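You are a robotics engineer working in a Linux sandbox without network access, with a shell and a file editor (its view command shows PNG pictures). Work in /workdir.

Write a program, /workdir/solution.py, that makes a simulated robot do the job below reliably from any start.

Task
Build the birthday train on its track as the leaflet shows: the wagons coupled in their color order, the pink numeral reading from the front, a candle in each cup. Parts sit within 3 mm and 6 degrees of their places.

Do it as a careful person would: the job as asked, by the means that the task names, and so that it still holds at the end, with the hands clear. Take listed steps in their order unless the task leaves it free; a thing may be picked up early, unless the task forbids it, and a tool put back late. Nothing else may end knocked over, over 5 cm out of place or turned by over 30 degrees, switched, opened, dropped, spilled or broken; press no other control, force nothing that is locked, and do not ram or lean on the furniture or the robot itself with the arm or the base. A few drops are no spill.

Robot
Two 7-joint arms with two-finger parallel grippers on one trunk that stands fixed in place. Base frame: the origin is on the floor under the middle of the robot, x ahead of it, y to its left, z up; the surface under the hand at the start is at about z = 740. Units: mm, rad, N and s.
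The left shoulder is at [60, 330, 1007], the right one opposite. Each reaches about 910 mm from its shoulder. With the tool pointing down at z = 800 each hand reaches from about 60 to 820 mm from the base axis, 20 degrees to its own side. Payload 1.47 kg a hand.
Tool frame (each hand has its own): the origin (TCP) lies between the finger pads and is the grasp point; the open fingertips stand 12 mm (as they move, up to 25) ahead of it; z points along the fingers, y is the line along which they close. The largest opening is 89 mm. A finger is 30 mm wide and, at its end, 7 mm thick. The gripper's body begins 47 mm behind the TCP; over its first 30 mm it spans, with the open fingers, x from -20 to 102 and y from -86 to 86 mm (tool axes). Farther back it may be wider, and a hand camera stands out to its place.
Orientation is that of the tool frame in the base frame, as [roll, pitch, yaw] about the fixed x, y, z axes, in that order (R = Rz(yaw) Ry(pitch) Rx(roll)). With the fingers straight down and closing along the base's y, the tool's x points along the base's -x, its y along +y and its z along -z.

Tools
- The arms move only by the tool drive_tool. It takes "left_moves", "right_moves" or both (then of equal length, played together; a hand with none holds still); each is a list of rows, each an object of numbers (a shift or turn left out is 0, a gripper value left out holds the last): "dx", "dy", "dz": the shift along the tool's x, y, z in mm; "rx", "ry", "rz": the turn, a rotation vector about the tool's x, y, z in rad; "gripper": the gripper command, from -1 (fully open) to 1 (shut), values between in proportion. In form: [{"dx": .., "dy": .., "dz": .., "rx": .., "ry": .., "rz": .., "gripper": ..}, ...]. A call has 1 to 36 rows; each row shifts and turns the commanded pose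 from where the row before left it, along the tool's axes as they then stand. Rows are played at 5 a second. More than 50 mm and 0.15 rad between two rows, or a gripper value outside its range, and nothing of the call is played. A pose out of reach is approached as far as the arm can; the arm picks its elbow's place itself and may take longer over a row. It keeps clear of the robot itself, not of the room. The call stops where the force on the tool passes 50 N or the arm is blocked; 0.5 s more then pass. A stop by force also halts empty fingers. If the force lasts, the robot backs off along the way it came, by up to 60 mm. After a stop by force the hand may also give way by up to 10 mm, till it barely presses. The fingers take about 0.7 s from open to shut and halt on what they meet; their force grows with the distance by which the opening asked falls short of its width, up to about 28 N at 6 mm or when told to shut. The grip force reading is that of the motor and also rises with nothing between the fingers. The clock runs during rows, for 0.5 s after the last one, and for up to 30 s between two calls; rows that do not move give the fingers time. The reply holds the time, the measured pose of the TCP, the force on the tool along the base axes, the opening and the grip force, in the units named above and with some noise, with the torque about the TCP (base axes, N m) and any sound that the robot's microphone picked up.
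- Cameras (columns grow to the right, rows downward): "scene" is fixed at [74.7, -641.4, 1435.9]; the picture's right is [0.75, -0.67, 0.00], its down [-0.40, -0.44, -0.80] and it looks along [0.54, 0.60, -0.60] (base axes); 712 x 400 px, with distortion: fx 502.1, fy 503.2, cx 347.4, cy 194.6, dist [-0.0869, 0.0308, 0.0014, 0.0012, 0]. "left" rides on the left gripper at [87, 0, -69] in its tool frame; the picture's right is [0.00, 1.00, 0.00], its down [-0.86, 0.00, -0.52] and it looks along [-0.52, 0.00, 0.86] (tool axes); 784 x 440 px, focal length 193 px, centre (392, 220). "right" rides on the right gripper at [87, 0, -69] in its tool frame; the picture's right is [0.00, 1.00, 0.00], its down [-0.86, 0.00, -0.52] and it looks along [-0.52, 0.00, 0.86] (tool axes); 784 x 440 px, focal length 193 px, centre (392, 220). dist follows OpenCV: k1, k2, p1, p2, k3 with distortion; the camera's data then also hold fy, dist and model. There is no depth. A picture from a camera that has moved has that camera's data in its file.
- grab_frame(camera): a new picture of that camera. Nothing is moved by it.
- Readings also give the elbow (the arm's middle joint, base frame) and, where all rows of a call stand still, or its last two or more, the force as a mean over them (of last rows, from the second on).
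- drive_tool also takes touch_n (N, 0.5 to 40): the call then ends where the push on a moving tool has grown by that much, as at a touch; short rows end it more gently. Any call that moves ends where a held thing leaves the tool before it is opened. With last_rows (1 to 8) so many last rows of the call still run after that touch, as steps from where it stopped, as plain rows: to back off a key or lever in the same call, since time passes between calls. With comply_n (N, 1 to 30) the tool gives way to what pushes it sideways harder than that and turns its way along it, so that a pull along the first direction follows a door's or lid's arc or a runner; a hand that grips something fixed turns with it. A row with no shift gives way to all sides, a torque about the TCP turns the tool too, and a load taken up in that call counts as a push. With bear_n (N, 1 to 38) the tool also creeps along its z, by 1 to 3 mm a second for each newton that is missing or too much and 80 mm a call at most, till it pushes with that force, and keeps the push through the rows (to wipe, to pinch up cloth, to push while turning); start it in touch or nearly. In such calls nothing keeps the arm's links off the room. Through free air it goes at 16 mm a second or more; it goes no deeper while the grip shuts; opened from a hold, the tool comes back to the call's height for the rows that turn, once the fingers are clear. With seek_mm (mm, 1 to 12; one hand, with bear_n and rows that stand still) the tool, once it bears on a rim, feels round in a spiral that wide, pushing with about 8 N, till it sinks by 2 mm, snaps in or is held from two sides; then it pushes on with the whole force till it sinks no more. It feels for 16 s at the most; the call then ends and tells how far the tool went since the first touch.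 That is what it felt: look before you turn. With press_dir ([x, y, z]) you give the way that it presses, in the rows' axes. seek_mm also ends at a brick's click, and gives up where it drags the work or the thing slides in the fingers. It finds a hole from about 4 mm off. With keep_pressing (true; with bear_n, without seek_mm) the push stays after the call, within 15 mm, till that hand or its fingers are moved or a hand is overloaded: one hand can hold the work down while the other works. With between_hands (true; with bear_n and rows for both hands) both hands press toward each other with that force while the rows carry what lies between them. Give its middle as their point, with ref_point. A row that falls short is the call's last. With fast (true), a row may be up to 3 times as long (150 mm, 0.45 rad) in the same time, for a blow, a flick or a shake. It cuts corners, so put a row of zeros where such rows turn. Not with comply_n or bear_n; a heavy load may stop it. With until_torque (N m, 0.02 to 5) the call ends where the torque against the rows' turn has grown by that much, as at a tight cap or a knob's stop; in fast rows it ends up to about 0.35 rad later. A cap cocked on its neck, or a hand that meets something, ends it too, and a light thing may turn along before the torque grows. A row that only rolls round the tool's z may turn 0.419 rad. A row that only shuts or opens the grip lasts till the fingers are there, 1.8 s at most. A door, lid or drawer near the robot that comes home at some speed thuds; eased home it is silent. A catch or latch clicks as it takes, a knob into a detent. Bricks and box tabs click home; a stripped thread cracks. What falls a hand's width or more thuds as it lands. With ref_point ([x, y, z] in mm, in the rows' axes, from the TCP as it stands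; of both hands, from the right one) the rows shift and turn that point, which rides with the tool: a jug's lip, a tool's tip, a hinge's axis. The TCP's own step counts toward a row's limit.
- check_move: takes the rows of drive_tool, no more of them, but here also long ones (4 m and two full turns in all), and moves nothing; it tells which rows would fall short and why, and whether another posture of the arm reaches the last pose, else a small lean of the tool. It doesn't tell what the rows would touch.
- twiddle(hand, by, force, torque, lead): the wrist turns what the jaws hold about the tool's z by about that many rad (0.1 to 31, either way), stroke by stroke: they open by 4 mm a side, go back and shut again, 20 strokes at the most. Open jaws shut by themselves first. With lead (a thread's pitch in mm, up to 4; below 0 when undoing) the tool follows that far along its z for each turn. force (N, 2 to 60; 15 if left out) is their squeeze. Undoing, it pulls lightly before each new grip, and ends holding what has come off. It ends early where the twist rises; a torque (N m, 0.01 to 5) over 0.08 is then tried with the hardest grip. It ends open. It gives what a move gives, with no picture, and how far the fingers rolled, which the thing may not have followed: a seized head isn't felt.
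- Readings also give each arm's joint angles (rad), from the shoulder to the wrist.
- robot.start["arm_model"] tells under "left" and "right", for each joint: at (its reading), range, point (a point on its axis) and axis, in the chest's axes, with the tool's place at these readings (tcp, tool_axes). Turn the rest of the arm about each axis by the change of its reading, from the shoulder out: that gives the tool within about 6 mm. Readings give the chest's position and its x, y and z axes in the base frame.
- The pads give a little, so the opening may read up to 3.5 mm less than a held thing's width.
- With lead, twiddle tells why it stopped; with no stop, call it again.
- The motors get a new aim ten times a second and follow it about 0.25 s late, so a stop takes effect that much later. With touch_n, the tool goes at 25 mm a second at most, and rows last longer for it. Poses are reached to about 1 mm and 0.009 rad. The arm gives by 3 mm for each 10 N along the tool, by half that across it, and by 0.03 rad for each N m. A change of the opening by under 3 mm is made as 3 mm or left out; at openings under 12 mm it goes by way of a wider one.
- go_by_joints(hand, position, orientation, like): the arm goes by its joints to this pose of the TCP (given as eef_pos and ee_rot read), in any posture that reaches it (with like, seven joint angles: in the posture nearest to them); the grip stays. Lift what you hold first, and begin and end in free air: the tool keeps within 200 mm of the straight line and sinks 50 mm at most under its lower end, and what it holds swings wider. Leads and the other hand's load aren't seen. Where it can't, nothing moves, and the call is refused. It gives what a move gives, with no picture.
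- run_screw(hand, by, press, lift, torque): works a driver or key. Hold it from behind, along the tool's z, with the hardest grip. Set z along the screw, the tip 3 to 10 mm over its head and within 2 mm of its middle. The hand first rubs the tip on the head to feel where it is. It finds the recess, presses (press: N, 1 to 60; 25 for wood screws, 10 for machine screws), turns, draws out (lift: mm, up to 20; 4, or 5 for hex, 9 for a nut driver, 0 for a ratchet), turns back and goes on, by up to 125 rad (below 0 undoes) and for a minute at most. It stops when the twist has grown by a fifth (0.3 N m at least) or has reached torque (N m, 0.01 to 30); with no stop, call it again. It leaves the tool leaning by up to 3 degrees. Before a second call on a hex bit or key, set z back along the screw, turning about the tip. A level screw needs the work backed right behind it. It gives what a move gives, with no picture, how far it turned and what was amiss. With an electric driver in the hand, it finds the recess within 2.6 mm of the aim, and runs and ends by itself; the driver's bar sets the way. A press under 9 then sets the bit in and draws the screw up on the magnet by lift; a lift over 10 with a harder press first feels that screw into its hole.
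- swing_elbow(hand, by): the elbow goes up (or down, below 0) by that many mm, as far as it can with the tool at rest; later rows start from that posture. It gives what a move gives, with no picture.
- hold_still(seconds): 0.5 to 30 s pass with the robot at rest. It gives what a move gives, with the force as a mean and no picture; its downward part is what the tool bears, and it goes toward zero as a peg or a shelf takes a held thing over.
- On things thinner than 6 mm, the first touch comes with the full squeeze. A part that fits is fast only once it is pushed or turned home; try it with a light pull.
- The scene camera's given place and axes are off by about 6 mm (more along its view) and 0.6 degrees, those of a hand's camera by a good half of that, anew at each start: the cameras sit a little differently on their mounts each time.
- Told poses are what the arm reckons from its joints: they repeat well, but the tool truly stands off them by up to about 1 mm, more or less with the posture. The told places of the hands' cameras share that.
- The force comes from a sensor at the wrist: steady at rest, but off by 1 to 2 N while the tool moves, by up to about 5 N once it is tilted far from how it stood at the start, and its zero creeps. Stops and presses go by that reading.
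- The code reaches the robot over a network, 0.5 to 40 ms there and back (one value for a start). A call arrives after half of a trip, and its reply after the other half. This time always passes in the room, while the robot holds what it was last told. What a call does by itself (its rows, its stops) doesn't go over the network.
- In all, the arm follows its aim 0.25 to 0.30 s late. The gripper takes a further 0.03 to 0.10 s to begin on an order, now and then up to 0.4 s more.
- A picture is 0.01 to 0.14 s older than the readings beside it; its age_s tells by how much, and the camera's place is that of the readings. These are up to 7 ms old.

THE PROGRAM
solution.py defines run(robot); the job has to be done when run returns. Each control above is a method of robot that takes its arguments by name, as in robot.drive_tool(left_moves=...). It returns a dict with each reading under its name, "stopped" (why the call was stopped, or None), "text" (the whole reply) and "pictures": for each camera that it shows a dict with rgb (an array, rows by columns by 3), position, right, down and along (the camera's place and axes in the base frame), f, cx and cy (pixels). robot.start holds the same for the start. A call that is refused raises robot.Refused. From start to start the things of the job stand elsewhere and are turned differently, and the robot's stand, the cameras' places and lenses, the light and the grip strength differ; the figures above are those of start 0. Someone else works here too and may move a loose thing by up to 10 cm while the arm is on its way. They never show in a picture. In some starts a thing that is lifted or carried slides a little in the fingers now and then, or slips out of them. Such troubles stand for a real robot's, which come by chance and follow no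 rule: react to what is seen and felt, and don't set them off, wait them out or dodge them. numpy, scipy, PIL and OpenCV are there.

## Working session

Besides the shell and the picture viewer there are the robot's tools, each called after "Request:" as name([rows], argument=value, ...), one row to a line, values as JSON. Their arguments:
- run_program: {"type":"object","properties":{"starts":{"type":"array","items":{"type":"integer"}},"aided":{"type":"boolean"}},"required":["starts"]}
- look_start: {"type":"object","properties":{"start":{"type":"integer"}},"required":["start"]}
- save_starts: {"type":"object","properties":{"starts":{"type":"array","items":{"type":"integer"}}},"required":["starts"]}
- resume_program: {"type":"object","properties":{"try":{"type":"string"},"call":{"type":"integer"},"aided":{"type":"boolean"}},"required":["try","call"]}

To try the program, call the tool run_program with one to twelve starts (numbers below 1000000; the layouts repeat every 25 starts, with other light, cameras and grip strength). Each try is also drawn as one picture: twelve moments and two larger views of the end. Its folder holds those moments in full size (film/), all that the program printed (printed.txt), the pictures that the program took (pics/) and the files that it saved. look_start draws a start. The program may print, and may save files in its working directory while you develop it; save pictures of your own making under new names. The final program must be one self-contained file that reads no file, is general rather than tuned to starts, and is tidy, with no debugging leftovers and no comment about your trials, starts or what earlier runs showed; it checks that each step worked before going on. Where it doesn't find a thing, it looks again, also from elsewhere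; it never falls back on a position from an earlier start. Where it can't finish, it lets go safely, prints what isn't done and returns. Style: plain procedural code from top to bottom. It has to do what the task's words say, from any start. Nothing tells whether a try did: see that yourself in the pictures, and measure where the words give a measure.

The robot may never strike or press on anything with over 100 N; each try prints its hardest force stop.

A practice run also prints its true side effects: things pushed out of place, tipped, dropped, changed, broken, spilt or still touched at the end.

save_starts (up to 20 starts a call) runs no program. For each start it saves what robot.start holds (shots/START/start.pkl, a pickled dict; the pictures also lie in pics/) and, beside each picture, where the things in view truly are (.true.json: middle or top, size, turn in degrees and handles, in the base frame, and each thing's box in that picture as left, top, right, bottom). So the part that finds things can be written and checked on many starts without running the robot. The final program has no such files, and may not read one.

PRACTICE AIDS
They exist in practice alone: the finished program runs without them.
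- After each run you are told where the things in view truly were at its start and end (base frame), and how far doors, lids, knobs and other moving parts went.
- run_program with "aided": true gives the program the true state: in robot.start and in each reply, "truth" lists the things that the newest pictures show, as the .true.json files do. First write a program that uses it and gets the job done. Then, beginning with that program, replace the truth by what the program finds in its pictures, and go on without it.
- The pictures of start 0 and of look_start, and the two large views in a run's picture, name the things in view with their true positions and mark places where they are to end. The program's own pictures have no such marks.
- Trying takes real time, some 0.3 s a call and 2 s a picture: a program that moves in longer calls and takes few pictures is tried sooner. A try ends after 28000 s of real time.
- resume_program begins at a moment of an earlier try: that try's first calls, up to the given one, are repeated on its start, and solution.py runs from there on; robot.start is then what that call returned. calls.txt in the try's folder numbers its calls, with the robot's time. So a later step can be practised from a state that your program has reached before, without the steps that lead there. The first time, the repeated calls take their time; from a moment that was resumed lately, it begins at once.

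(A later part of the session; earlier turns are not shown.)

```bash
cd /workdir && cat src/a_shapes.py src/b_camera.py src/c_fit.py
```

```text
"""Builds the birthday train on its track, step by step as the leaflet shows.

Every part has a shape model. The hand cameras find the parts by colour and
outline, a planner picks a hand and a grasp (setting a part down in between
where one grasp won't do), and each part is lowered by touch and looked at again.
Lengths are in mm, poses are 4 x 4 matrices in the base frame.
"""
import functools
import itertools

import cv2
import numpy as np
from scipy.ndimage import binary_closing, binary_dilation, binary_fill_holes, gaussian_filter1d
from scipy.spatial.transform import Rotation

TABLE = 740.0
HANDS = {'left': 1, 'right': -1}


class Setback(Exception):
    """A step didn't go as planned; look again and try anew."""


class Impasse(Exception):
    """The job can't be finished."""


def attempt(action, *arguments):
    """Whether the action went through without a setback."""
    try:
        action(*arguments)
    except Setback:
        return False
    return True


# ---------------------------------------------------------------- poses

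def frame(x=0.0, y=0.0, z=0.0, yaw=0.0, pitch=0.0, roll=0.0):
    """A pose from a position and angles in degrees."""
    a, b, c = np.radians([yaw, pitch, roll])
    ca, sa, cb, sb, cc, sc = np.cos(a), np.sin(a), np.cos(b), np.sin(b), np.cos(c), np.sin(c)
    return np.array([[ca * cb, ca * sb * sc - sa * cc, ca * sb * cc + sa * sc, x],
                     [sa * cb, sa * sb * sc + ca * cc, sa * sb * cc - ca * sc, y],
                     [-sb, cb * sc, cb * cc, z],
                     [0, 0, 0, 1]])


def level_frame(point, tool):
    """An upright frame at this point, with its y as near as may be along the tool's."""
    return frame(*point, np.degrees(np.arctan2(-tool[0, 1], tool[1, 1])))


def carry(pose, points):
    return np.asarray(points, float) @ pose[:3, :3].T + pose[:3, 3]


def inverse(pose):
    return np.linalg.inv(pose)


def shifted(pose, shift):
    return frame(*shift) @ pose


def turned(pose, rotation_vector, pivot):
    turn = np.eye(4)
    turn[:3, :3] = Rotation.from_rotvec(rotation_vector).as_matrix()
    turn[:3, 3] = pivot - turn[:3, :3] @ pivot
    return turn @ pose


def turn_between(a, b):
    """The rotation vector, in base axes, that turns pose a into pose b."""
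    return Rotation.from_matrix(b[:3, :3] @ a[:3, :3].T).as_rotvec()


def length(vectors):
    return np.linalg.norm(vectors, axis=-1)


def unit(vectors):
    return vectors / np.maximum(length(vectors), 1e-9)[..., None]


# ---------------------------------------------------------------- shapes
# A shape is a list of convex pieces. A piece is a colour and two rings of points.
# A part's origin is the middle of its foot, and its x points to the train's rear.

def rectangle(x0, x1, width, z, y=0.0):
    return np.array([[x0, y - width / 2, z], [x1, y - width / 2, z],
                     [x1, y + width / 2, z], [x0, y + width / 2, z]], float)


def circle(x, diameter, z, corners=24):
    angles = np.arange(corners) * 2 * np.pi / corners
    radius = diameter / 2 * (1 + 3.3 / corners ** 2)
    return np.stack([x + radius * np.cos(angles), radius * np.sin(angles), np.full(corners, z)], 1)


def box(colour, x0, x1, width, z0, z1, y=0.0):
    return colour, rectangle(x0, x1, width, z0, y), rectangle(x0, x1, width, z1, y)


def cone(colour, x, d0, d1, z0, z1):
    return colour, circle(x, d0, z0), circle(x, d1, z1)


def hoop(x, diameter, z):
    return circle(0, diameter, x)[:, [2, 0, 1]] + [0, 0, z]


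def barrel(colour, x0, x1, diameter, z):
    return colour, hoop(x0, diameter, z), hoop(x1, diameter, z)


def wheels(xs, z):
    return [('black', *(circle(0, 24, side * y, 16)[:, [1, 2, 0]] + [x, 0, z] for y in (20.5, 26.5)))
            for x in xs for side in (-1, 1)]


def prism(colour, outline, axis, lo, hi):
    return (colour, *(np.insert(np.array(outline, float), axis, end, axis=1) for end in (lo, hi)))


def face_plane(corners, inside):
    middle = corners.mean(0)
    normal = unit(np.cross(corners - middle, np.roll(corners, -1, 0) - middle).sum(0))
    normal *= np.sign(normal @ (middle - inside))
    return np.append(normal, normal @ middle)


def shape(pieces, rounded=(), rims=()):
    """Faces and edges of the pieces. Rounded pieces get no edges; rims are mouths of holes and painted hoops."""
    planes, edges = [], []
    for index, (colour, low, high) in enumerate([*pieces, *rounded]):
        inside, count = np.vstack([low, high]).mean(0), len(low)
        ends = [face_plane(low, inside), face_plane(high, inside)]
        sides = [face_plane(np.array([low[i - 1], low[i], high[i], high[i - 1]]), inside) for i in range(count)]
        planes.append(np.array(ends + sides))
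        for i in range(count if index < len(pieces) else 0):
            for a, b, face, other in ((low[i - 1], low[i], ends[0], sides[i]),
                                      (high[i - 1], high[i], ends[1], sides[i]),
                                      (low[i - 1], high[i - 1], sides[i - 1], sides[i])):
                edges.append((a, b, face[:3], other[:3], face[:3] @ other[:3] < 0.8, index, colour))
    for rim in rims:
        for a, b in zip(np.roll(rim, 1, 0), rim):
            out = unit((a + b) / 2 - rim.mean(0)) if np.ptp(rim[:, 2]) else np.array([0.0, 0.0, 1.0])
            edges.append((a + 0.15 * out, b + 0.15 * out, out, out, True, -1, pieces[0][0]))
    model = dict(zip(('a', 'b', 'face', 'other', 'sharp', 'piece', 'colour'), map(np.array, zip(*edges))))
    model['solids'] = [(colour, np.vstack([low, high])) for colour, low, high in [*pieces, *rounded]]
    model['planes'] = np.vstack(planes)
    model['first'] = np.cumsum([0] + [len(p) for p in planes[:-1]])
    model['points'] = np.vstack([points for _, points in model['solids']])
    model['middle'] = (model['points'].min(0) + model['points'].max(0)) / 2
    model['radius'] = length(model['points'] - model['middle']).max()
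    return model


def depth_in(model, points):
    """How deep these points lie inside the model; negative outside."""
    outside = points @ model['planes'][:, :3].T - model['planes'][:, 3]
    return -np.maximum.reduceat(outside, model['first'], axis=1).min(1)


def wagon(colour, holes):
    return shape([box(colour, -40, 40, 40, 11.2, 30), cone('gold', -51, 17.5, 17.5, 18, 21.6),
                  cone('gold', 51, 6, 6, 14.6, 27.2), *wheels((-24, 24), 12)],
                 [box('gold', 40, 57.5, 12, 12, 14.6)], [*holes, circle(-51, 8, 21.6)])


CUP_HOLES = [circle(-22, 19, 30), circle(22, 19, 30)]
SHAPES = {
    'track': shape([box('red', -52, 52, 40, 22, 42), box('wood', -66, 394, 36.4, 0, 16),
                    box('wood', -66, 394, 11, 0, 16, 34.5), box('wood', -66, 394, 11, 0, 16, -34.5),
                    cone('gold', 63, 6, 6, 27, 39.5), *wheels((-35, -9, 33.5), 23.5)],
                   [box('wood', -66, 394, 58, 0, 12), box('red', 26.5, 37.5, 11, 42, 56),
                    box('gold', 52, 69.5, 12, 24.5, 27), box('black', -64, -52, 34, 17, 28)],
                   [rectangle(-45.6, 5.4, 23.1, 42)]),
    'rack': shape([box('wood', -100, 100, 40, 0, 23)]),
    'boiler': shape([barrel('teal', -27.6, 28.1, 32, 24.5), box('teal', -25.6, 23.6, 22.3, 0, 17),
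                     cone('teal', -15.7, 17, 17, 35, 42.7), cone('wood', -15.7, 7.2, 7.2, 42.7, 52.5)],
                    [cone('gold', 11, 11.5, 9, 39, 50), barrel('gold', -33, -28, 9, 24.5)],
                    [hoop(x, 32.4, 24.5) for x in (-3.7, -1.2, 20.4, 22.9)]),
    'cab': shape([box('yellow', -17.7, 17.7, 35.4, 0, 42.4), box('red', -20, 20, 40, 43, 46)]),
    'stack': shape([cone('black', 0, 15.5, 15.5, 0, 12), cone('black', 0, 15.5, 25, 12, 22),
                    cone('black', 0, 25, 25, 22, 31.3)]),
    'purple': wagon('purple', [rectangle(-20.5, 20.5, 17, 30)]),
    'blue': wagon('blue', CUP_HOLES),
    'orange': wagon('orange', CUP_HOLES),
    'numeral': shape([box('pink', -20, 20, 15.4, 0, 11.8), box('pink', 3, 12.8, 11.7, 11.8, 64),
                      box('pink', -20, 20, 11.7, 23, 32),
                      prism('pink', [(-20, 32), (-10.5, 32), (3, 50.5), (3, 64)], 1, -5.85, 5.85)]),
    'cup': shape([cone('gold', 0, 22, 22, 11, 20), cone('gold', 0, 16.2, 16.2, 0, 11)], rims=[circle(0, 14.7, 20)]),
    'candle': shape([cone('white', 0, 12, 12, 1, 64)], [cone('white', 0, 12, 3, 64, 71), cone('white', 0, 9, 11, 0, 1)]),
}


# The ways a part can come to rest on the table, as (pitch, roll); the first is upright.
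ON_SIDE = [(0, 0), (0, 90), (0, -90), (0, 180)]
RESTS = {'track': [(0, 0)], 'rack': [(0, 0)], 'boiler': [(0, 0), (0, 86), (0, -86), (90, 0)],
         'cab': [(0, 0), (87, 0), (180, 0)], 'stack': [(0, 0), (80, 0), (180, 0)],
         'cup': [(0, 0), (82, 0), (180, 0)], 'candle': [(0, 0), (90, 0)],
         'numeral': [(0, 0), (0, 92), (0, -92), (90, 0), (-90, 0)],
         'purple': ON_SIDE, 'blue': ON_SIDE, 'orange': ON_SIDE}
ROUND = ('stack', 'cup', 'candle')
WAGONS = ('purple', 'blue', 'orange')
FIXTURES = ('track', 'rack')
SYMMETRY = {'cab': 90, 'rack': 180}


def resting(kind, rest, yaw, x=0.0, y=0.0, z=TABLE):
    """The pose of a part that rests at height z with its first piece over (x, y)."""
    pose = frame(0, 0, 0, yaw, *rest)
    body = carry(pose, SHAPES[kind]['solids'][0][1]).mean(0)
    return shifted(pose, (x - body[0], y - body[1], z - carry(pose, SHAPES[kind]['points'])[:, 2].min()))


def distinct_yaws(kind, rest, step):
    if rest[0] % 180:
        return range(0, 360, step)
    return [0] if kind in ROUND else range(0, SYMMETRY.get(kind, 360), step)


def look_alikes(kind, pose, step=15):
    """The poses that leave the part looking the same."""
    if kind in ROUND and abs(pose[2, 2]) < 0.97:
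        pose = pose @ frame(yaw=np.degrees(np.arctan2(pose[2, 1], pose[2, 0])))
    return [pose @ frame(yaw=yaw) for yaw in range(0, 360, step if kind in ROUND else SYMMETRY.get(kind, 360))]


def nearest_alike(kind, pose, other):
    return max(look_alikes(kind, pose, 2), key=lambda alike: (alike[:3, :3] * other[:3, :3]).sum())


def middle_of(kind, pose):
    return carry(pose, SHAPES[kind]['middle'])


def apart(kind, pose, other):
    """The distance in mm and the angle in degrees between two poses of a part."""
    return (length(middle_of(kind, pose) - middle_of(kind, other)),
            np.degrees(length(turn_between(nearest_alike(kind, pose, other), other))))


def fingertip(gap):
    """How far the fingertips stand ahead of the TCP at this opening."""
    return np.sqrt(55 ** 2 - ((gap - 18) / 2) ** 2) - 30.3


@functools.lru_cache(maxsize=None)
def gripper_shape(gap):
    tip, pad = fingertip(gap), gap / 2
    pieces = [prism('white', [(-49, -90), (-49, -54), (-38, -46.5), (38, -46.5), (49, -54), (49, -90)], 0, -24, 24)]
    for side in (-1, 1):
        link = np.array([(pad + 2, tip - 46), (pad + 7, tip - 36), (pad + 17, tip - 38), (pad + 42, tip - 62),
                         (pad + 42, tip - 74), (8, -75)]) * [side, 1]
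        pieces += [box('black', -15.5, 15.5, 7.4, tip - 42, tip, side * (pad + 3.7)),
                   box('black', -8, 8, 14, tip - 52, tip - 11, side * (pad + 7)),
                   prism('black', link, 0, -14, 14)]
    return shape(pieces)


# ---------------------------------------------------------------- pictures

CAMERA_MOUNT = frame(86, 0, -70) @ frame(pitch=-31.06) @ frame(yaw=90)
# Straight stretches of one half of the open gripper's outline, in the tool frame.
GRIPPER_OUTLINE = np.array([
    [14.61, 47.41, 11.16, 14.60, 51.67, 11.16], [15.59, 51.51, 9.52, 15.60, 51.53, -3.55],
    [7.47, 58.51, -1.08, 7.50, 58.56, -22.39], [12.02, 44.48, 10.83, -7.69, 44.49, 10.82],
    [-14.72, 44.60, 6.95, -14.72, 44.59, -22.72], [7.26, 65.81, -34.79, 7.26, 75.67, -44.60],
    [23.87, 34.17, -47.04, 23.87, 38.26, -47.75], [23.87, 38.86, -47.89, 23.87, 42.95, -49.44],
    [23.86, 43.35, -49.66, 23.86, 45.94, -51.41], [23.86, 46.40, -51.74, 23.86, 47.89, -53.85],
    [23.86, 48.02, -54.21, 23.86, 48.60, -56.25], [23.86, 10.28, -46.58, 23.83, 28.05, -46.73]])
TABLE_SAMPLES = np.array(list(itertools.product(range(200, 800, 12), range(-540, 540, 12), [TABLE])))
TABLE_GREY = np.array([104.0, 112.0, 122.0])
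# From which hue to which, and the least saturation.
HUES = {'red': (-15, 9, 0.42), 'orange': (10, 32, 0.45), 'wood': (26, 48, 0.17), 'gold': (22, 58, 0.5),
        'yellow': (36, 60, 0.42), 'teal': (160, 202, 0.35), 'blue': (206, 232, 0.38),
        'purple': (242, 285, 0.28), 'pink': (300, 343, 0.24)}


def square(size):
    return np.ones((size, size), np.uint8)


def project(view, points):
    local = (points - view['pose'][:3, 3]) @ view['pose'][:3, :3]
    return view['centre'] + view['f'] * local[..., :2] / np.maximum(local[..., 2:], 1.0)


def ray_point(view, pixel, z):
    """Where the ray through this pixel comes down to height z."""
    ray = view['pose'][:3, :3] @ np.append((pixel - view['centre']) / view['f'], 1)
    return view['pose'][:3, 3] + ray * (z - view['pose'][2, 3]) / min(ray[2], -1e-3)


def lookup(image, pixels):
    """The image's values at these pixels, zero outside of it."""
    pixels = np.asarray(pixels, np.float32).reshape(len(pixels), -1, 2)
    return cv2.remap(image, pixels, None, cv2.INTER_NEAREST)


def fill(image, pixels, value):
    hull = cv2.convexHull(np.clip(pixels * 16, -1e6, 1e6).astype(np.int32))
    cv2.fillConvexPoly(image, hull, value, shift=4)


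def silhouette(view, model, pose, grow, colours=None):
    mask = np.zeros(view['rgb'].shape[:2], np.uint8)
    for colour, points in model['solids']:
        if colours is None or colour in colours:
            fill(mask, project(view, carry(pose, points)), 1)
    return cv2.dilate(mask, square(2 * grow + 1))


def sort_colours(rgb):
    """A mask for each colour. Gold mirrors what is near, so its mask is wide; pure gold leaves out wood and orange."""
    hue, saturation, value = cv2.split(cv2.cvtColor(cv2.GaussianBlur(rgb, (0, 0), 0.6), cv2.COLOR_RGB2HSV))
    masks = {name: ((hue - lo) % 360 < hi - lo) & (saturation > pale) & (value > 16)
             for name, (lo, hi, pale) in HUES.items()}
    masks['gold'] |= masks['wood'] & binary_dilation(masks['gold'], square(3))
    pure_gold = binary_fill_holes(binary_dilation((abs(hue - 49) < 10) & (saturation > 0.52) & (value > 16), square(3)))
    masks['pure gold'] = pure_gold & (masks['gold'] | masks['orange'])
    masks['wood'] &= saturation < 0.66
    masks['teal'] = binary_closing(masks['teal'], square(5))
    masks['black'] = (value < 62) & (saturation * value < 24)
    masks['white'] = (value > 75) & (saturation < 0.17) & ((saturation < 0.07) | (hue < 130))
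    masks['table'] = (abs(hue - 212) < 17) & (abs(saturation - 0.19) < 0.09) & (value > 55) & (value < 175)
    return {name: mask.astype(np.uint8) for name, mask in masks.items()}


def make_view(picture, tool, mount, gap):
    """A picture with its camera's pose, balanced on the table's grey and sorted into colours."""
    view = dict(pose=tool @ mount, tool=tool, f=picture['f'], centre=np.array([picture['cx'], picture['cy']]) - 0.5,
                rgb=np.asarray(picture['rgb'], np.float32), gripper=gripper_shape(gap))
    view['open'] = 1 - silhouette(view, view['gripper'], tool, 3)
    view['open'][:3] = view['open'][-3:] = view['open'][:, :3] = view['open'][:, -3:] = 0
    pixels = project(view, TABLE_SAMPLES)
    pixels = pixels[lookup(view['open'], pixels)[:, 0] > 0]
    if len(pixels) > 20:
        view['rgb'] = view['rgb'] * (TABLE_GREY / np.median(lookup(view['rgb'], pixels)[:, 0], 0)).astype(np.float32)
    view['colours'] = sort_colours(view['rgb'])
    view['blobs'] = dict(view['colours'], gold=view['colours']['pure gold'])
    return view


# ---------------------------------------------------------------- fitting a shape to edges

TRIALS = np.random.default_rng(0).standard_normal((3000, 6)) * np.linspace(0, 1.3, 3000)[:, None] ** 0.25


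def hidden(model, pose, points, eye, own=None):
    """Which points lie inside or behind the model, as seen from eye; own is each point's own piece."""
    points, eye = carry(inverse(pose), points), carry(inverse(pose), eye)
    slope = (eye - points) @ model['planes'][:, :3].T
    reach = (model['planes'][:, 3] + 0.1 - points @ model['planes'][:, :3].T) / np.where(slope == 0, 1e-9, slope)
    enter = np.maximum.reduceat(np.where(slope < 0, reach, 0), model['first'], axis=1)
    leave = np.minimum.reduceat(np.where(slope >= 0, reach, 1), model['first'], axis=1)
    crossed = leave > np.maximum(enter, 0)
    if own is not None:
        crossed &= own[:, None] != np.arange(crossed.shape[1])
    return crossed.any(1)


def image_normals(view, points, tangents):
    along = project(view, points + 0.1 * tangents) - project(view, points)
    return unit(along)[:, ::-1] * [-1, 1], length(along) / 0.1


def seen_edges(view, model, pose, others):
    """Points along the model's edges that this view can see, with their outward normals in the picture."""
    eye = view['pose'][:3, 3]
    sight = unit(carry(inverse(pose), eye) - (model['a'] + model['b']) / 2)
    facing, other = (sight * model['face']).sum(1), (sight * model['other']).sum(1)
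    border = (facing > 0) != (other > 0)
    shown = border | (model['sharp'] & (facing > 0.12) & (other > 0.12))
    spans = length(model['b'] - model['a']) * shown * np.where(model['colour'] == 'wood', 0.25, 1)
    ends = np.cumsum(spans)
    step = max(2 * length(eye - pose[:3, 3]) / view['f'], ends[-1] / 700)
    marks = np.arange(step / 2, ends[-1], step)
    edge = np.searchsorted(ends, marks)
    runs = (model['b'] - model['a'])[edge]
    points = carry(pose, model['b'][edge] - runs * ((ends[edge] - marks) / spans[edge])[:, None])
    pixels = project(view, points)
    normals, stretch = image_normals(view, points, unit(runs) @ pose[:3, :3].T)
    outward = project(view, points + 0.1 * (model['face'] + model['other'])[edge] @ pose[:3, :3].T) - pixels
    normals *= np.where((normals * outward).sum(1) < 0, -1, 1)[:, None]
    keep = (abs(pixels - view['centre']) < view['centre'] - 6).all(1) & (stretch > 0.1)
    keep &= ~hidden(model, pose, points, eye, model['piece'][edge])
    for other_model, other_pose in [(view['gripper'], view['tool']), *others]:
        if length(carry(other_pose, other_model['middle']) - eye) - other_model['radius'] < length(points - eye).max():
            keep[keep] = ~hidden(other_model, other_pose, points[keep], eye)
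    return points[keep], normals[keep], model['colour'][edge][keep], border[edge][keep]


def edge_profiles(view, pixels, normals, reach):
    """The picture's contrast across each point, every half pixel from -reach to reach."""
    offsets = np.arange(-reach, reach + 0.1, 0.5)
    grid = pixels[:, None] + offsets[:, None] * normals[:, None]
    along = normals[:, None, ::-1] * [-1, 1]
    strips = [cv2.remap(view['rgb'], (grid + side * along).astype(np.float32), None, cv2.INTER_CUBIC,
                        borderMode=cv2.BORDER_REPLICATE) for side in (-0.8, 0, 0.8)]
    return 2 * length(gaussian_filter1d(np.mean(strips, 0), 1.2, axis=1, order=1)), grid


def nearest_peaks(contrast, appeal, radius):
    """The offset of the most likely edge within radius of each profile's middle, and its contrast."""
    middle = contrast.shape[1] // 2
    offsets = (np.arange(1, 2 * middle) - middle) / 2
    peak = (contrast[:, 1:-1] > contrast[:, :-2]) & (contrast[:, 1:-1] >= contrast[:, 2:]) & (abs(offsets) <= radius)
    merit = peak * appeal[:, 1:-1] * np.exp(-(offsets / radius) ** 2)
    best, rows = merit.argmax(1), np.arange(len(contrast))
    before, at, after = (contrast[rows, best + i] for i in range(3))
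    fraction = 0.25 * (before - after) / np.minimum(before - 2 * at + after, -1e-6)
    return offsets[best] + np.clip(fraction, -0.5, 0.5), at * (merit.max(1) > 0)


def pixel_gains(view, points, normals, pivot):
    """How far each point moves along its normal for a shift of the shape, and for a turn about pivot."""
    axes = view['pose'][:3, :3]
    local = (points - view['pose'][:3, 3]) @ axes
    toward = -(normals * local[:, :2]).sum(1) / local[:, 2]
    gain = view['f'] / local[:, 2:] * (np.column_stack([normals, toward]) @ axes.T)
    return np.hstack([gain, np.cross(points - pivot, gain)])


def edge_evidence(views, model, pose, others, pivot, reach):
    """Contrast, colour match, gains and border flags of all seen edge points, or None if few are seen."""
    found = []
    for view in views:
        points, normals, colours, border = seen_edges(view, model, pose, others)
        if len(points) < 8:
            continue
        contrast, grid = edge_profiles(view, project(view, points), normals, reach)
        match = np.ones_like(contrast)
        for colour in set(colours[border]):
            chosen = border & (colours == colour)
            match[chosen] = lookup(view['colours'][colour], grid[chosen] - 1.5 * normals[chosen, None])
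        found.append((contrast, match, pixel_gains(view, points, normals, pivot), border))
    return [np.concatenate(column) for column in zip(*found)] or None


def fit(views, kind, guess, spread, others=(), about=None):
    """The pose that best explains the edges, and the share of the outline that bears it out.

    spread tells how far the guess may be off, in mm along and degrees round the axes
    of the pose 'about' (by default the base axes, at the part's origin).
    """
    model, pose = SHAPES[kind], guess
    about = frame(*guess[:3, 3]) if about is None else about
    pivot = about[:3, 3]
    scale = np.kron(np.eye(2), about[:3, :3]) * np.append(spread[:3], np.radians(spread[3:]))
    state = np.zeros(6)
    for search, radius in ((1.0, 18), (0.25, 6), (0, 2.5), (0, 1.5), (0, 1.5)):
        evidence = edge_evidence(views, model, pose, others, pivot + scale[:3] @ state, int(radius) + 3)
        if evidence is None:
            return guess, 0.0
        contrast, match, gains, border = evidence
        gains = gains @ scale
        appeal = np.sqrt(np.minimum(contrast, 30) / 30) * (0.4 + 0.6 * match)
        if search:
            steps = TRIALS * search
            index = np.rint(2 * gains @ steps.T + appeal.shape[1] // 2).astype(int).clip(0, appeal.shape[1] - 1)
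            merit = np.take_along_axis(gaussian_filter1d(appeal, 0.5 + search, axis=1), index, 1).mean(0)
            state = state + steps[(merit - 0.003 * ((state + steps) ** 2).sum(1)).argmax()]
        else:
            offsets, strength = nearest_peaks(contrast, appeal, radius)
            step = np.zeros(6)
            for _ in range(4):
                misses = offsets - gains @ step
                weights = np.clip((strength - 2) / 12, 0, 1) / (1 + (misses / (0.3 * radius)) ** 2)
                weighted = gains.T * weights
                step = np.linalg.solve(weighted @ gains + np.eye(6), weighted @ offsets - state)
            state = state + step
        pose = shifted(turned(guess, scale[3:] @ state, pivot), scale[:3] @ state)
    agrees = (strength > 3) & (abs(misses) < 0.9)
    coloured = match[:, match.shape[1] // 2 - 2:match.shape[1] // 2 + 1].max(1) > 0
    return pose, float((agrees * (0.4 + 0.6 * coloured))[border].sum() / max(border.sum(), 12))


def calibrate(pictures):
    """Where the camera truly sits on the hand, from the outline of the open gripper in these pictures."""
    stretches = np.vstack([GRIPPER_OUTLINE, GRIPPER_OUTLINE * [1, -1, 1, 1, -1, 1]])
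    runs = np.repeat(stretches[:, 3:] - stretches[:, :3], 8, 0)
    points = np.repeat(stretches[:, :3], 8, 0) + runs * np.resize(np.arange(0.5, 8) / 8, len(runs))[:, None]
    view = dict(pose=CAMERA_MOUNT, f=pictures[0]['f'], centre=np.array([pictures[0]['cx'], pictures[0]['cy']]) - 0.5,
                rgb=np.mean([picture['rgb'] for picture in pictures], 0).astype(np.float32))
    dark = cv2.GaussianBlur(np.minimum(view['rgb'].mean(2), 70), (0, 0), 1.5)
    slopes = np.dstack([cv2.Sobel(dark, -1, 1, 0), cv2.Sobel(dark, -1, 0, 1)])
    shifts = np.array(list(itertools.product(np.arange(-14, 14.1), repeat=3)))
    across = lookup(slopes, project(view, points - shifts[:, None])) * image_normals(view, points, unit(runs))[0]
    state = np.append(shifts[abs(across.sum(2)).mean(1).argmax()], np.zeros(3))
    stiffness = np.diag([0.0025] * 3 + [1600.0] * 3)
    for radius in (4, 3, 2, 1.5, 1.5, 1.5):
        view['pose'] = shifted(turned(CAMERA_MOUNT, state[3:], CAMERA_MOUNT[:3, 3]), state[:3])
        pixels, normals = project(view, points), image_normals(view, points, unit(runs))[0]
        contrast = edge_profiles(view, pixels, normals, 7)[0]
        offsets, strength = nearest_peaks(contrast, np.sqrt(contrast), radius)
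        gains = -pixel_gains(view, points, normals, view['pose'][:3, 3])
        weighted = gains.T * (strength > 6) * (pixels[:, 1] < 435) / (1 + (offsets / (0.25 * radius)) ** 2)
        state += np.linalg.solve(weighted @ gains + stiffness, weighted @ offsets - stiffness @ state)
    mount = shifted(turned(CAMERA_MOUNT, state[3:], CAMERA_MOUNT[:3, 3]), state[:3])
    return mount, float(((strength > 6) & (abs(offsets) < 0.7)).mean())
```

```bash
cd /workdir && cat src/d_search.py src/e_room.py src/f_motion.py
```

```text
# ---------------------------------------------------------------- searching for a part

ALIKE = {'gold': ('gold', 'yellow'), 'wood': ('wood', 'gold', 'yellow', 'orange'),
         'yellow': ('yellow', 'gold'), 'orange': ('orange', 'gold', 'red')}


def unexplained(view, colour, others):
    """Pixels that show neither the gripper nor a known thing's piece of about this colour."""
    mask = view['open'].copy()
    for model, pose in others:
        if (carry(pose, model['middle']) - view['pose'][:3, 3]) @ view['pose'][:3, 2] > 30:
            mask &= 1 - silhouette(view, model, pose, 2, ALIKE.get(colour, (colour,)))
    return mask


def blob_places(views, kind, masks, tumbled):
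    """Where blobs of about the colour and size of the part's first piece lie.

    That is just over the table, or for a tumbled part at the height on which the views agree.
    """
    colour, corners = SHAPES[kind]['solids'][0]
    sides = np.sort(np.ptp(corners, axis=0))
    coloured = [view['blobs'][colour] & mask for view, mask in zip(views, masks)]
    blurred = [cv2.blur(pixels * np.float32(1), (9, 9)) for pixels in coloured] if tumbled else []
    heights = range(6, 110, 2) if tumbled else [corners[:, 2].mean() * 0.8]
    places = []
    for view, pixels in zip(views, coloured):
        _, _, stats, centres = cv2.connectedComponentsWithStats(pixels)
        for area, centre in zip(stats[1:, 4], centres[1:]):
            if area < 8:
                continue
            ray = np.array([ray_point(view, centre, TABLE + height) for height in heights])
            support = sum((lookup(blur, project(other, ray))[:, 0] for other, blur in zip(views, blurred)
                           if other is not view), np.zeros(len(ray)))
            place = ray[gaussian_filter1d(support, 3).argmax()]
            sight = place - view['pose'][:3, 3]
            size = area * (sight @ view['pose'][:3, 2]) ** 3 / length(sight) / view['f'] ** 2 / (sides[1] * sides[2])
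            if 0.15 < size < 6 and length(sight) < 750 and (support.max() > 0.4 or not tumbled):
                places.append((length(sight) / np.sqrt(min(size, 0.8)), *place))
    kept = []
    for _, *place in sorted(places):
        if all(length(np.subtract(place, other)) > 14 for other in kept):
            kept.append(np.array(place))
    return kept


def window(view, kind, mask, place):
    """A small copy of the part's colours round a place, with the camera that goes with it."""
    model = SHAPES[kind]
    reach = min(model['radius'], 130) + 24
    cube = place + np.array(list(itertools.product((-reach, reach), (-reach, reach), (-20, 40))))
    pixels = project(view, cube).clip(-60, np.array(mask.shape[::-1]) + 60)
    corner, extent = pixels.min(0), np.maximum(np.ptp(pixels, axis=0), 8)
    zoom = min(1.0, (60 + reach / 2) / extent.max())
    colours = list(dict.fromkeys(colour for colour, _ in model['solids']))
    layers = np.dstack([view['blobs'][colour] & mask for colour in colours[:3]] + [mask]).astype(np.float32)
    if zoom < 0.7:
        layers = cv2.blur(layers, (round(1 / zoom),) * 2)
    layers = cv2.warpAffine(layers, np.column_stack([np.eye(2), -corner]) * zoom, tuple((extent * zoom).astype(int) + 1))
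    return dict(pose=view['pose'], f=view['f'] * zoom, centre=(view['centre'] - corner) * zoom,
                colours=colours[:3], layers=layers)


def likeness(patch, kind, pose, slack):
    """How well the shape covers its colours when moved by up to slack mm: (hits, area, best pose)."""
    model, eye, layers = SHAPES[kind], patch['pose'][:3, 3], patch['layers']
    labels = np.zeros(layers.shape[:2], np.uint8)
    solids = [(colour, carry(pose, points)) for colour, points in model['solids'] if colour in patch['colours']]
    for colour, points in sorted(solids, key=lambda solid: (solid[0] != 'wood', -length(solid[1].mean(0) - eye))):
        fill(labels, project(patch, points), 1 + patch['colours'].index(colour))
    halo = (cv2.dilate(labels, square(7)) > 0) & (labels == 0)
    stencil = [(labels == i + 1) - 0.7 * halo * (i == 0 or colour != 'black')
               for i, colour in enumerate(patch['colours'])]
    middle = carry(pose, model['solids'][0][1]).mean(0)
    margin = int(np.clip(slack * patch['f'] / length(middle - eye), 1, 14))
    padded = cv2.copyMakeBorder(layers, margin, margin, margin, margin, cv2.BORDER_CONSTANT)
    hits = cv2.matchTemplate(padded, np.dstack(stencil + [-0.3 * (labels > 0)]).astype(np.float32), cv2.TM_CCORR)
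    row, column = np.unravel_index(hits.argmax(), hits.shape)
    seen = (padded[row:row + labels.shape[0], column:column + labels.shape[1], -1] * (labels > 0)).sum()
    moved = ray_point(patch, project(patch, middle) + [column - margin, row - margin], middle[2])
    whole = max((labels > 0).sum(), 1)
    return (hits.max() + 0.3 * seen) / max(seen, 0.75 * whole), seen / whole, shifted(pose, moved - middle)


def resting_poses(kind, place):
    """For each way to rest on the table, the part's poses at this place."""
    return [[resting(kind, rest, yaw, *place[:2]) for yaw in distinct_yaws(kind, rest, 15)] for rest in RESTS[kind]]


def tumbled_poses(kind, place):
    """The part turned every way round this place."""
    poses = np.tile(np.eye(4), (300 if kind in ROUND else 500 if kind == 'cab' else 1600, 1, 1))
    poses[:, :3, :3] = Rotation.from_quat(TRIALS[-len(poses):, :4]).as_matrix()
    return frame(*place) @ poses @ frame(*-SHAPES[kind]['solids'][0][1].mean(0))


def buried(kind, pose, others):
    """The share of the part that would lie in the table or inside other things."""
    points = carry(pose, np.vstack([(2 * corners + corners.mean(0)) / 3 for _, corners in SHAPES[kind]['solids']]))
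    depths = [depth_in(model, carry(inverse(other), points)) for model, other in others]
    return (np.max([TABLE - points[:, 2], *depths], 0) > 0.5).mean()


def best_pose(views, masks, kind, place, others, tumbled):
    """The score and pose of the best match for the part at about this place."""
    def merit(index):
        ring = place + SHAPES[kind]['solids'][0][1].std(0).max() * TRIALS[-60:, :3] * [1, 1, 0.5]
        return lookup(views[index]['open'], project(views[index], ring)).mean() ** 3 / length(
            place - views[index]['pose'][:3, 3])

    def cover(pose, slack):
        trials = [likeness(patch, kind, pose, slack) for patch in patches]
        return np.average([trial[0] for trial in trials], weights=[trial[1] ** 2 + 1e-3 for trial in trials])

    ranked = sorted(range(len(views)), key=merit, reverse=True)
    chosen = [index for index in ranked[:3] if merit(index) > 0.5 * merit(ranked[0])]
    if not chosen:
        return 0.0, None
    patches = [window(views[index], kind, masks[index], place) for index in chosen]
    leaders = []
    for poses in [tumbled_poses(kind, place)] if tumbled else resting_poses(kind, place):
        trials = best_first([likeness(patches[0], kind, pose, 20) for pose in poses])[:80 if tumbled else 5]
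        leaders += best_first([(cover(pose, 6), pose) for _, _, pose in trials])[:8 if tumbled else 2]
    results = [(0.0, None)]
    for rough, pose in leaders:
        if rough > max(best_first(leaders)[0][0] - 0.2, 0.15):
            upright = pose[2, 2] > 0.999 and not tumbled
            tilt = 0.05 if upright else 6
            for spread in [(4, 4, 4, 12, 12, 12)] * tumbled + [(3, 3, 0.7 if upright else 1.7, tilt, tilt, 7)]:
                pose, quality = fit([views[index] for index in chosen], kind, pose, spread, others)
            score = 0.5 * cover(pose, 2) + 0.5 * quality + 0.03 * upright - 0.02 * tumbled
            results.append((score - 0.8 * buried(kind, pose, others) * (kind not in FIXTURES), pose))
    return best_first(results)[0]


def best_first(results):
    return sorted(results, key=lambda result: -result[0])


def search(views, kind, others, allowed, tumbled=False):
    """Scores and poses, best first, of the parts of this kind that the views show where allowed(place) holds."""
    masks = [unexplained(view, SHAPES[kind]['solids'][0][0], others) for view in views]
    places = [place for place in blob_places(views, kind, masks, tumbled) if allowed(place)]
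    found = []
    for score, pose in best_first([best_pose(views, masks, kind, place, others, tumbled) for place in places]):
        if score > 0.25 and all(length(middle_of(kind, pose) - middle_of(kind, other)) > 20 for _, other in found):
            found.append((score, pose))
    return found


# ---------------------------------------------------------------- what stands in the way
# Maps hold heights over the table in cells of 1 mm: rows along x, columns along y.

MAP_SIZE = (1152, 1600)
MAP_CORNER = np.array([0.0, -800.0])


def cells(points):
    index = (np.asarray(points)[..., :2] - MAP_CORNER).astype(int)
    return index[..., 0].clip(0, MAP_SIZE[0] - 1), index[..., 1].clip(0, MAP_SIZE[1] - 1)


def heights_of(things):
    heights = np.zeros(MAP_SIZE, np.uint8)
    solids = [carry(thing['pose'], points) for thing in things for _, points in SHAPES[thing['kind']]['solids']]
    for points in sorted(solids, key=lambda solid: solid[:, 2].max()):
        fill(heights, (points[:, :2] - MAP_CORNER)[:, ::-1], max(1, round(points[:, 2].max() - TABLE)))
    return heights


def bare_table(views):
    """The cells that these views show as bare table top."""
    x, y = np.mgrid[2:MAP_SIZE[0]:4, 2:MAP_SIZE[1]:4] + MAP_CORNER[:, None, None]
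    grid = np.dstack([x, y, np.full(x.shape, TABLE)])
    bare = np.zeros(x.shape, np.uint8)
    for view in views:
        near = length(grid - view['pose'][:3, 3]) < 750
        bare |= lookup(view['colours']['table'] & view['open'], project(view, grid)) & near
    bare = cv2.morphologyEx(cv2.medianBlur(bare, 3), cv2.MORPH_OPEN, square(5))
    _, labels, stats, _ = cv2.connectedComponentsWithStats(bare, connectivity=4)
    largest = (labels == 1 + stats[1:, 4].argmax()) if len(stats) > 1 else bare
    return np.kron(largest, square(4)).astype(np.uint8)


def surroundings(bare, things):
    """Heights for the large areas that aren't the table: the leaning leaflet and all beyond the edges."""
    known = bare | (cv2.dilate(heights_of(things), square(21)) > 0)
    foreign = cv2.morphologyEx(1 - known, cv2.MORPH_OPEN, square(91)) > 0
    rows = np.arange(MAP_SIZE[0])[:, None]
    last_table = np.maximum.accumulate(np.where(foreign, -1, rows), axis=0)
    heights = np.where(last_table < 0, 1, np.minimum(1.8 * (rows - last_table), 255))
    heights[:, (~foreign).sum(0) < 300] = 255
    return heights.astype(np.uint8)


def obstacle_maps(world, leave_out=None):
    """The heights of everything, widened for the fingers, for the hand's body and for the wrist."""
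    heights = np.maximum(world['surroundings'], heights_of(known_things(world, leave_out)))
    return {name: cv2.dilate(heights, square(size)) for name, size in (('fingers', 5), ('body', 17), ('wrist', 101))}


def known_things(world, leave_out=None):
    return [thing for thing in world['things'] if thing['pose'] is not None and thing is not leave_out]


def shapes_of(things):
    return [(SHAPES[thing['kind']], thing['pose']) for thing in things]


def box_points(xs, ys, zs, spacing):
    """Points all over a box's surface."""
    axes = [np.linspace(lo, hi, int(np.ceil(abs(hi - lo) / spacing)) + 1) for lo, hi in (xs, ys, zs)]
    points = np.array(list(itertools.product(*axes)))
    return points[((points == points.min(0)) | (points == points.max(0))).any(1)]


@functools.lru_cache(maxsize=None)
def box_round(kind):
    points = SHAPES[kind]['points']
    return box_points(*zip(points.min(0), points.max(0)), 12)


@functools.lru_cache(maxsize=None)
def hand_points(width, opening):
    """Points on the fingers, as they sweep between width and opening, and on the rest of the hand."""
    tip, inner, outer = fingertip(max(width, 18)), width / 2 + 1.5, opening / 2
    fingers = np.vstack([box_points((-15.5, 15.5), (inner, outer + 7.4), (tip - 13, tip), 6.5),
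                         box_points((-15.5, 15.5), (inner, outer + 7.4), (tip - 42, tip - 23), 16),
                         box_points((-8, 8), (outer + 14, outer + 14), (tip - 35, tip - 11), 8)])
    links = np.vstack([box_points((-14, 14), (outer + out, outer + out), (tip - back, tip - back), 14)
                       for out, back in ((17, 38), (29, 50), (42, 62), (42, 76))])
    body = np.vstack([links, links * [1, -1, 1], box_points((-24, 24), (-48, 48), (-79, -47), 16),
                      box_points((-40, 40), (-50, 50), (-130, -90), 25), box_points((54, 102), (-30, 30), (-79, -47), 16)])
    return np.vstack([fingers, fingers * [1, -1, 1]]), body


def posture(shoulder, tools):
    """For the elbow-up arm: its stretch, the wrist's twist and bend, and points along wrist and forearm."""
    along = tools[:, :3, 2]
    hub = wrist = tools[:, :3, 3] - 247 * along
    for _ in range(3):
        arm = wrist - shoulder
        stretch = length(arm)
        fold = np.arccos(np.clip((stretch ** 2 + 351 ** 2 - 298 ** 2) / (2 * 351 * stretch), -1, 1))
        slope = np.arcsin(arm[:, 2] / stretch) - fold - 0.22
        forearm = np.column_stack([unit(arm[:, :2]) * np.cos(slope)[:, None], np.sin(slope)])
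        offset = unit(forearm - (forearm * along).sum(1)[:, None] * along)
        wrist = hub - 76 * offset
    twist = -np.arctan2((offset * tools[:, :3, 1]).sum(1), (offset * tools[:, :3, 0]).sum(1))
    bend = np.arccos((forearm * along).sum(1).clip(-1, 1))
    return length(wrist - shoulder), twist, bend, np.stack([hub, hub + 80 * along, wrist, wrist - 90 * forearm], 1)


def height_over(heights, tools, points):
    points = points @ tools[:, :3, :3].transpose(0, 2, 1) + tools[:, None, :3, 3]
    return (points[..., 2] - heights[cells(points)]).min(1) - TABLE


def clearance(world, maps, hand, tools, width, opening):
    """How far the hand could sink from each of these poses before it meets something."""
    fingers, body = hand_points(round(width), round(opening))
    arm = posture(world['shoulder'][hand], tools)[3]
    return np.min([height_over(maps['fingers'], tools, fingers), height_over(maps['body'], tools, body) - 4,
                   (arm[..., 2] - maps['wrist'][cells(arm)]).min(1) - TABLE - 62], 0)


# ---------------------------------------------------------------- moving the arms

RESTING_JOINTS = [0, -0.5, 0, 2.4, 0, 1.25, 0]


def hand_pose(x, y, z, heading, lean=0.0):
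    """The tool pointing down with its camera toward heading, the fingers leaning that way by lean."""
    return frame(x, y, z, heading, -lean, 180)


def raised(pose, height):
    return shifted(pose, (0, 0, height))


def tool_pose(world, hand):
    roll, pitch, yaw = np.degrees(world['state'][hand + '_ee_rot'])
    return frame(*world['state'][hand + '_eef_pos'], yaw, pitch, roll)


def finger_gap(world, hand):
    return world['state'][hand + '_finger_gap']


def wrist_twist(world, hand):
    model = world['robot'].start['arm_model'][hand]
    return world['state'][hand + '_joint angles'][6] * np.sign(np.dot(model['axis'][6], model['tool_axes'][2]))


def glide(world, hand, start, end, step, turn_step, twist=None):
    """Evenly spaced poses from start to end, turning the way round that the wrist allows."""
    if twist is None:
        twist = wrist_twist(world, hand)
    axis = np.cross(start[:3, 2], end[:3, 2])
    swing = unit(axis) * np.arctan2(length(axis), start[:3, 2] @ end[:3, 2])
    rest = inverse(turned(start, swing, start[:3, 3])) @ end
    spin = np.arctan2(rest[1, 0], rest[0, 0])
    wanted = posture(world['shoulder'][hand], end[None])[1][0] - twist
    if abs(spin) > 0.5 or length(end[:3, 3] - start[:3, 3]) > 150:
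        spin += 2 * np.pi * np.round((wanted - spin) / (2 * np.pi))
    shift = end[:3, 3] - start[:3, 3]
    count = int(np.ceil(max(length(shift) / step, np.hypot(spin, length(swing)) / turn_step, 1e-3)))
    return np.array([shifted(turned(start, swing * t, start[:3, 3]), shift * t) @ frame(yaw=np.degrees(spin * t))
                     for t in np.linspace(0, 1, count + 1)])


def rows_through(poses):
    steps = [inverse(before) @ after for before, after in zip(poses, poses[1:])]
    return [dict(zip(('dx', 'dy', 'dz', 'rx', 'ry', 'rz'), map(float, [*step[:3, 3], *turn_between(np.eye(4), step)])))
            for step in steps]


def play(world, hand, rows, **options):
    """Plays rows, and tells why they were stopped, if they were. Notices when the held part is gone."""
    for first in range(0, len(rows), 36):
        world['state'] = world['robot'].drive_tool(**{hand + '_moves': rows[first:first + 36]}, **options)
        if world['state']['stopped']:
            break
    held = world['held']
    if held and finger_gap(world, hand) < held['width'] - 5:
        world['state'] = world['robot'].hold_still(seconds=1)
        world['aim'][hand] = tool_pose(world, hand)
        if finger_gap(world, hand) > 4:
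            held['width'] = finger_gap(world, hand) + 1
            raise Setback('it has turned in the fingers')
        held['thing']['lead'] = world['aim'][hand][:3, 3]
        world['held'] = None
        raise Setback('it slipped out of the fingers')
    return world['state']['stopped']


def follow(world, hand, poses):
    """Goes through the poses, the first of which is the present aim, and lets the arm settle."""
    stopped = play(world, hand, rows_through([*poses, poses[-1]]))
    if not stopped and length((tool_pose(world, hand) - poses[-1])[:3, 3]) > 1.8:
        stopped = play(world, hand, rows_through([poses[-1]] * 3))
    tool = tool_pose(world, hand)
    miss = (tool - poses[-1])[:3, 3]
    trust = 0.25 if length(miss) < 2 and not stopped else 1.0
    world['aim'][hand] = shifted(turned(poses[-1], trust * turn_between(poses[-1], tool), poses[-1][:3, 3]), trust * miss)
    if stopped or length(miss) > 8:
        raise Setback('the arm fell short' + (f' ({stopped})' if stopped else ''))


def move(world, hand, pose, step=20.0):
    follow(world, hand, glide(world, hand, world['aim'][hand], pose, step, 0.1))


def lower(world, hand, depth, step, force):
    """Goes straight down by depth, or until the push reaches force. Tells whether it touched."""
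    start = world['aim'][hand]
    poses = glide(world, hand, start, raised(start, -depth), step, 0.1)
    touched = play(world, hand, rows_through(poses), touch_n=force)
    world['aim'][hand] = raised(start, tool_pose(world, hand)[2, 3] - start[2, 3] if touched else -depth)
    return bool(touched)


def set_gap(world, hand, gap):
    play(world, hand, [{'gripper': float(np.clip(1 - gap / 44.4, -1, 1))}])


def travel(world, hand, end):
    """Goes to end over everything in the way, and no higher than needed."""
    held, start = world['held'], world['aim'][hand]
    maps = obstacle_maps(world, held and held['thing'])
    fine = glide(world, hand, start, end, 8, 0.03)
    gap = finger_gap(world, hand)
    room = clearance(world, maps, hand, fine, gap, gap) - (8 if held else 20)
    if held:
        load = carry(held['pose'], box_round(held['thing']['kind']))
        room = np.minimum(room, height_over(maps['body'], fine, load) - 12)
    needed = fine[:, 2, 3] + np.maximum(-room, 0)
    needed = np.minimum(np.maximum.accumulate(needed), np.maximum.accumulate(needed[::-1])[::-1])
    corners = [*range(0, len(fine) - 1, 4), len(fine) - 1]
    way = [raised(fine[i], needed[max(i - 4, 0):i + 5].max() - fine[i, 2, 3]) for i in corners]
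    poses = [start]
    for corner in [way[0], way[0], *way, way[-1], end]:
        poses += list(glide(world, hand, poses[-1], corner, 30 if held else 45, 0.14)[1:])
    follow(world, hand, poses)


def in_reach(world, hand, stops):
    """Whether the robot says that the hand can go through these poses, from where it is now."""
    poses, twist = [world['aim'][hand]], None
    for stop in stops:
        poses += list(glide(world, hand, poses[-1], stop, 250, 1.0, twist)[1:])
        twist = posture(world['shoulder'][hand], stop[None])[1][0]
    try:
        return 'fall short' not in world['robot'].check_move(**{hand + '_moves': rows_through(poses)})['text']
    except world['robot'].Refused:
        return False


def home(world, hand):
    x, y, _ = world['shoulder'][hand]
    return hand_pose(x + 280, y + 130 * HANDS[hand], TABLE + 260, 25 * HANDS[hand])


def settle_posture(world, hand):
    """Takes the empty hand home by its joints, elbow up and wrist in mid range. Begin in free air."""
    pose = home(world, hand)
    try:
        world['state'] = world['robot'].go_by_joints(
            hand=hand, position=pose[:3, 3].tolist(), like=RESTING_JOINTS,
            orientation=Rotation.from_matrix(pose[:3, :3]).as_euler('xyz').tolist())
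    except world['robot'].Refused:
        return False
    world['aim'][hand] = tool_pose(world, hand)
    return True


def park(world, hand):
    if length((world['aim'][hand] - home(world, hand))[:3, 3]) > 10:
        if not attempt(travel, world, hand, home(world, hand)):
            attempt(move, world, hand, raised(world['aim'][hand], max(0, TABLE + 200 - world['aim'][hand][2, 3])))
        if world['aim'][hand][2, 3] > TABLE + 180:
            settle_posture(world, hand)


def use_hand(world, hand):
    park(world, 'left' if hand == 'right' else 'right')


def look(world, hand):
    picture = world['robot'].grab_frame(camera=hand)['pictures'][hand]
    return make_view(picture, tool_pose(world, hand), world['mount'][hand], round(finger_gap(world, hand)))
```

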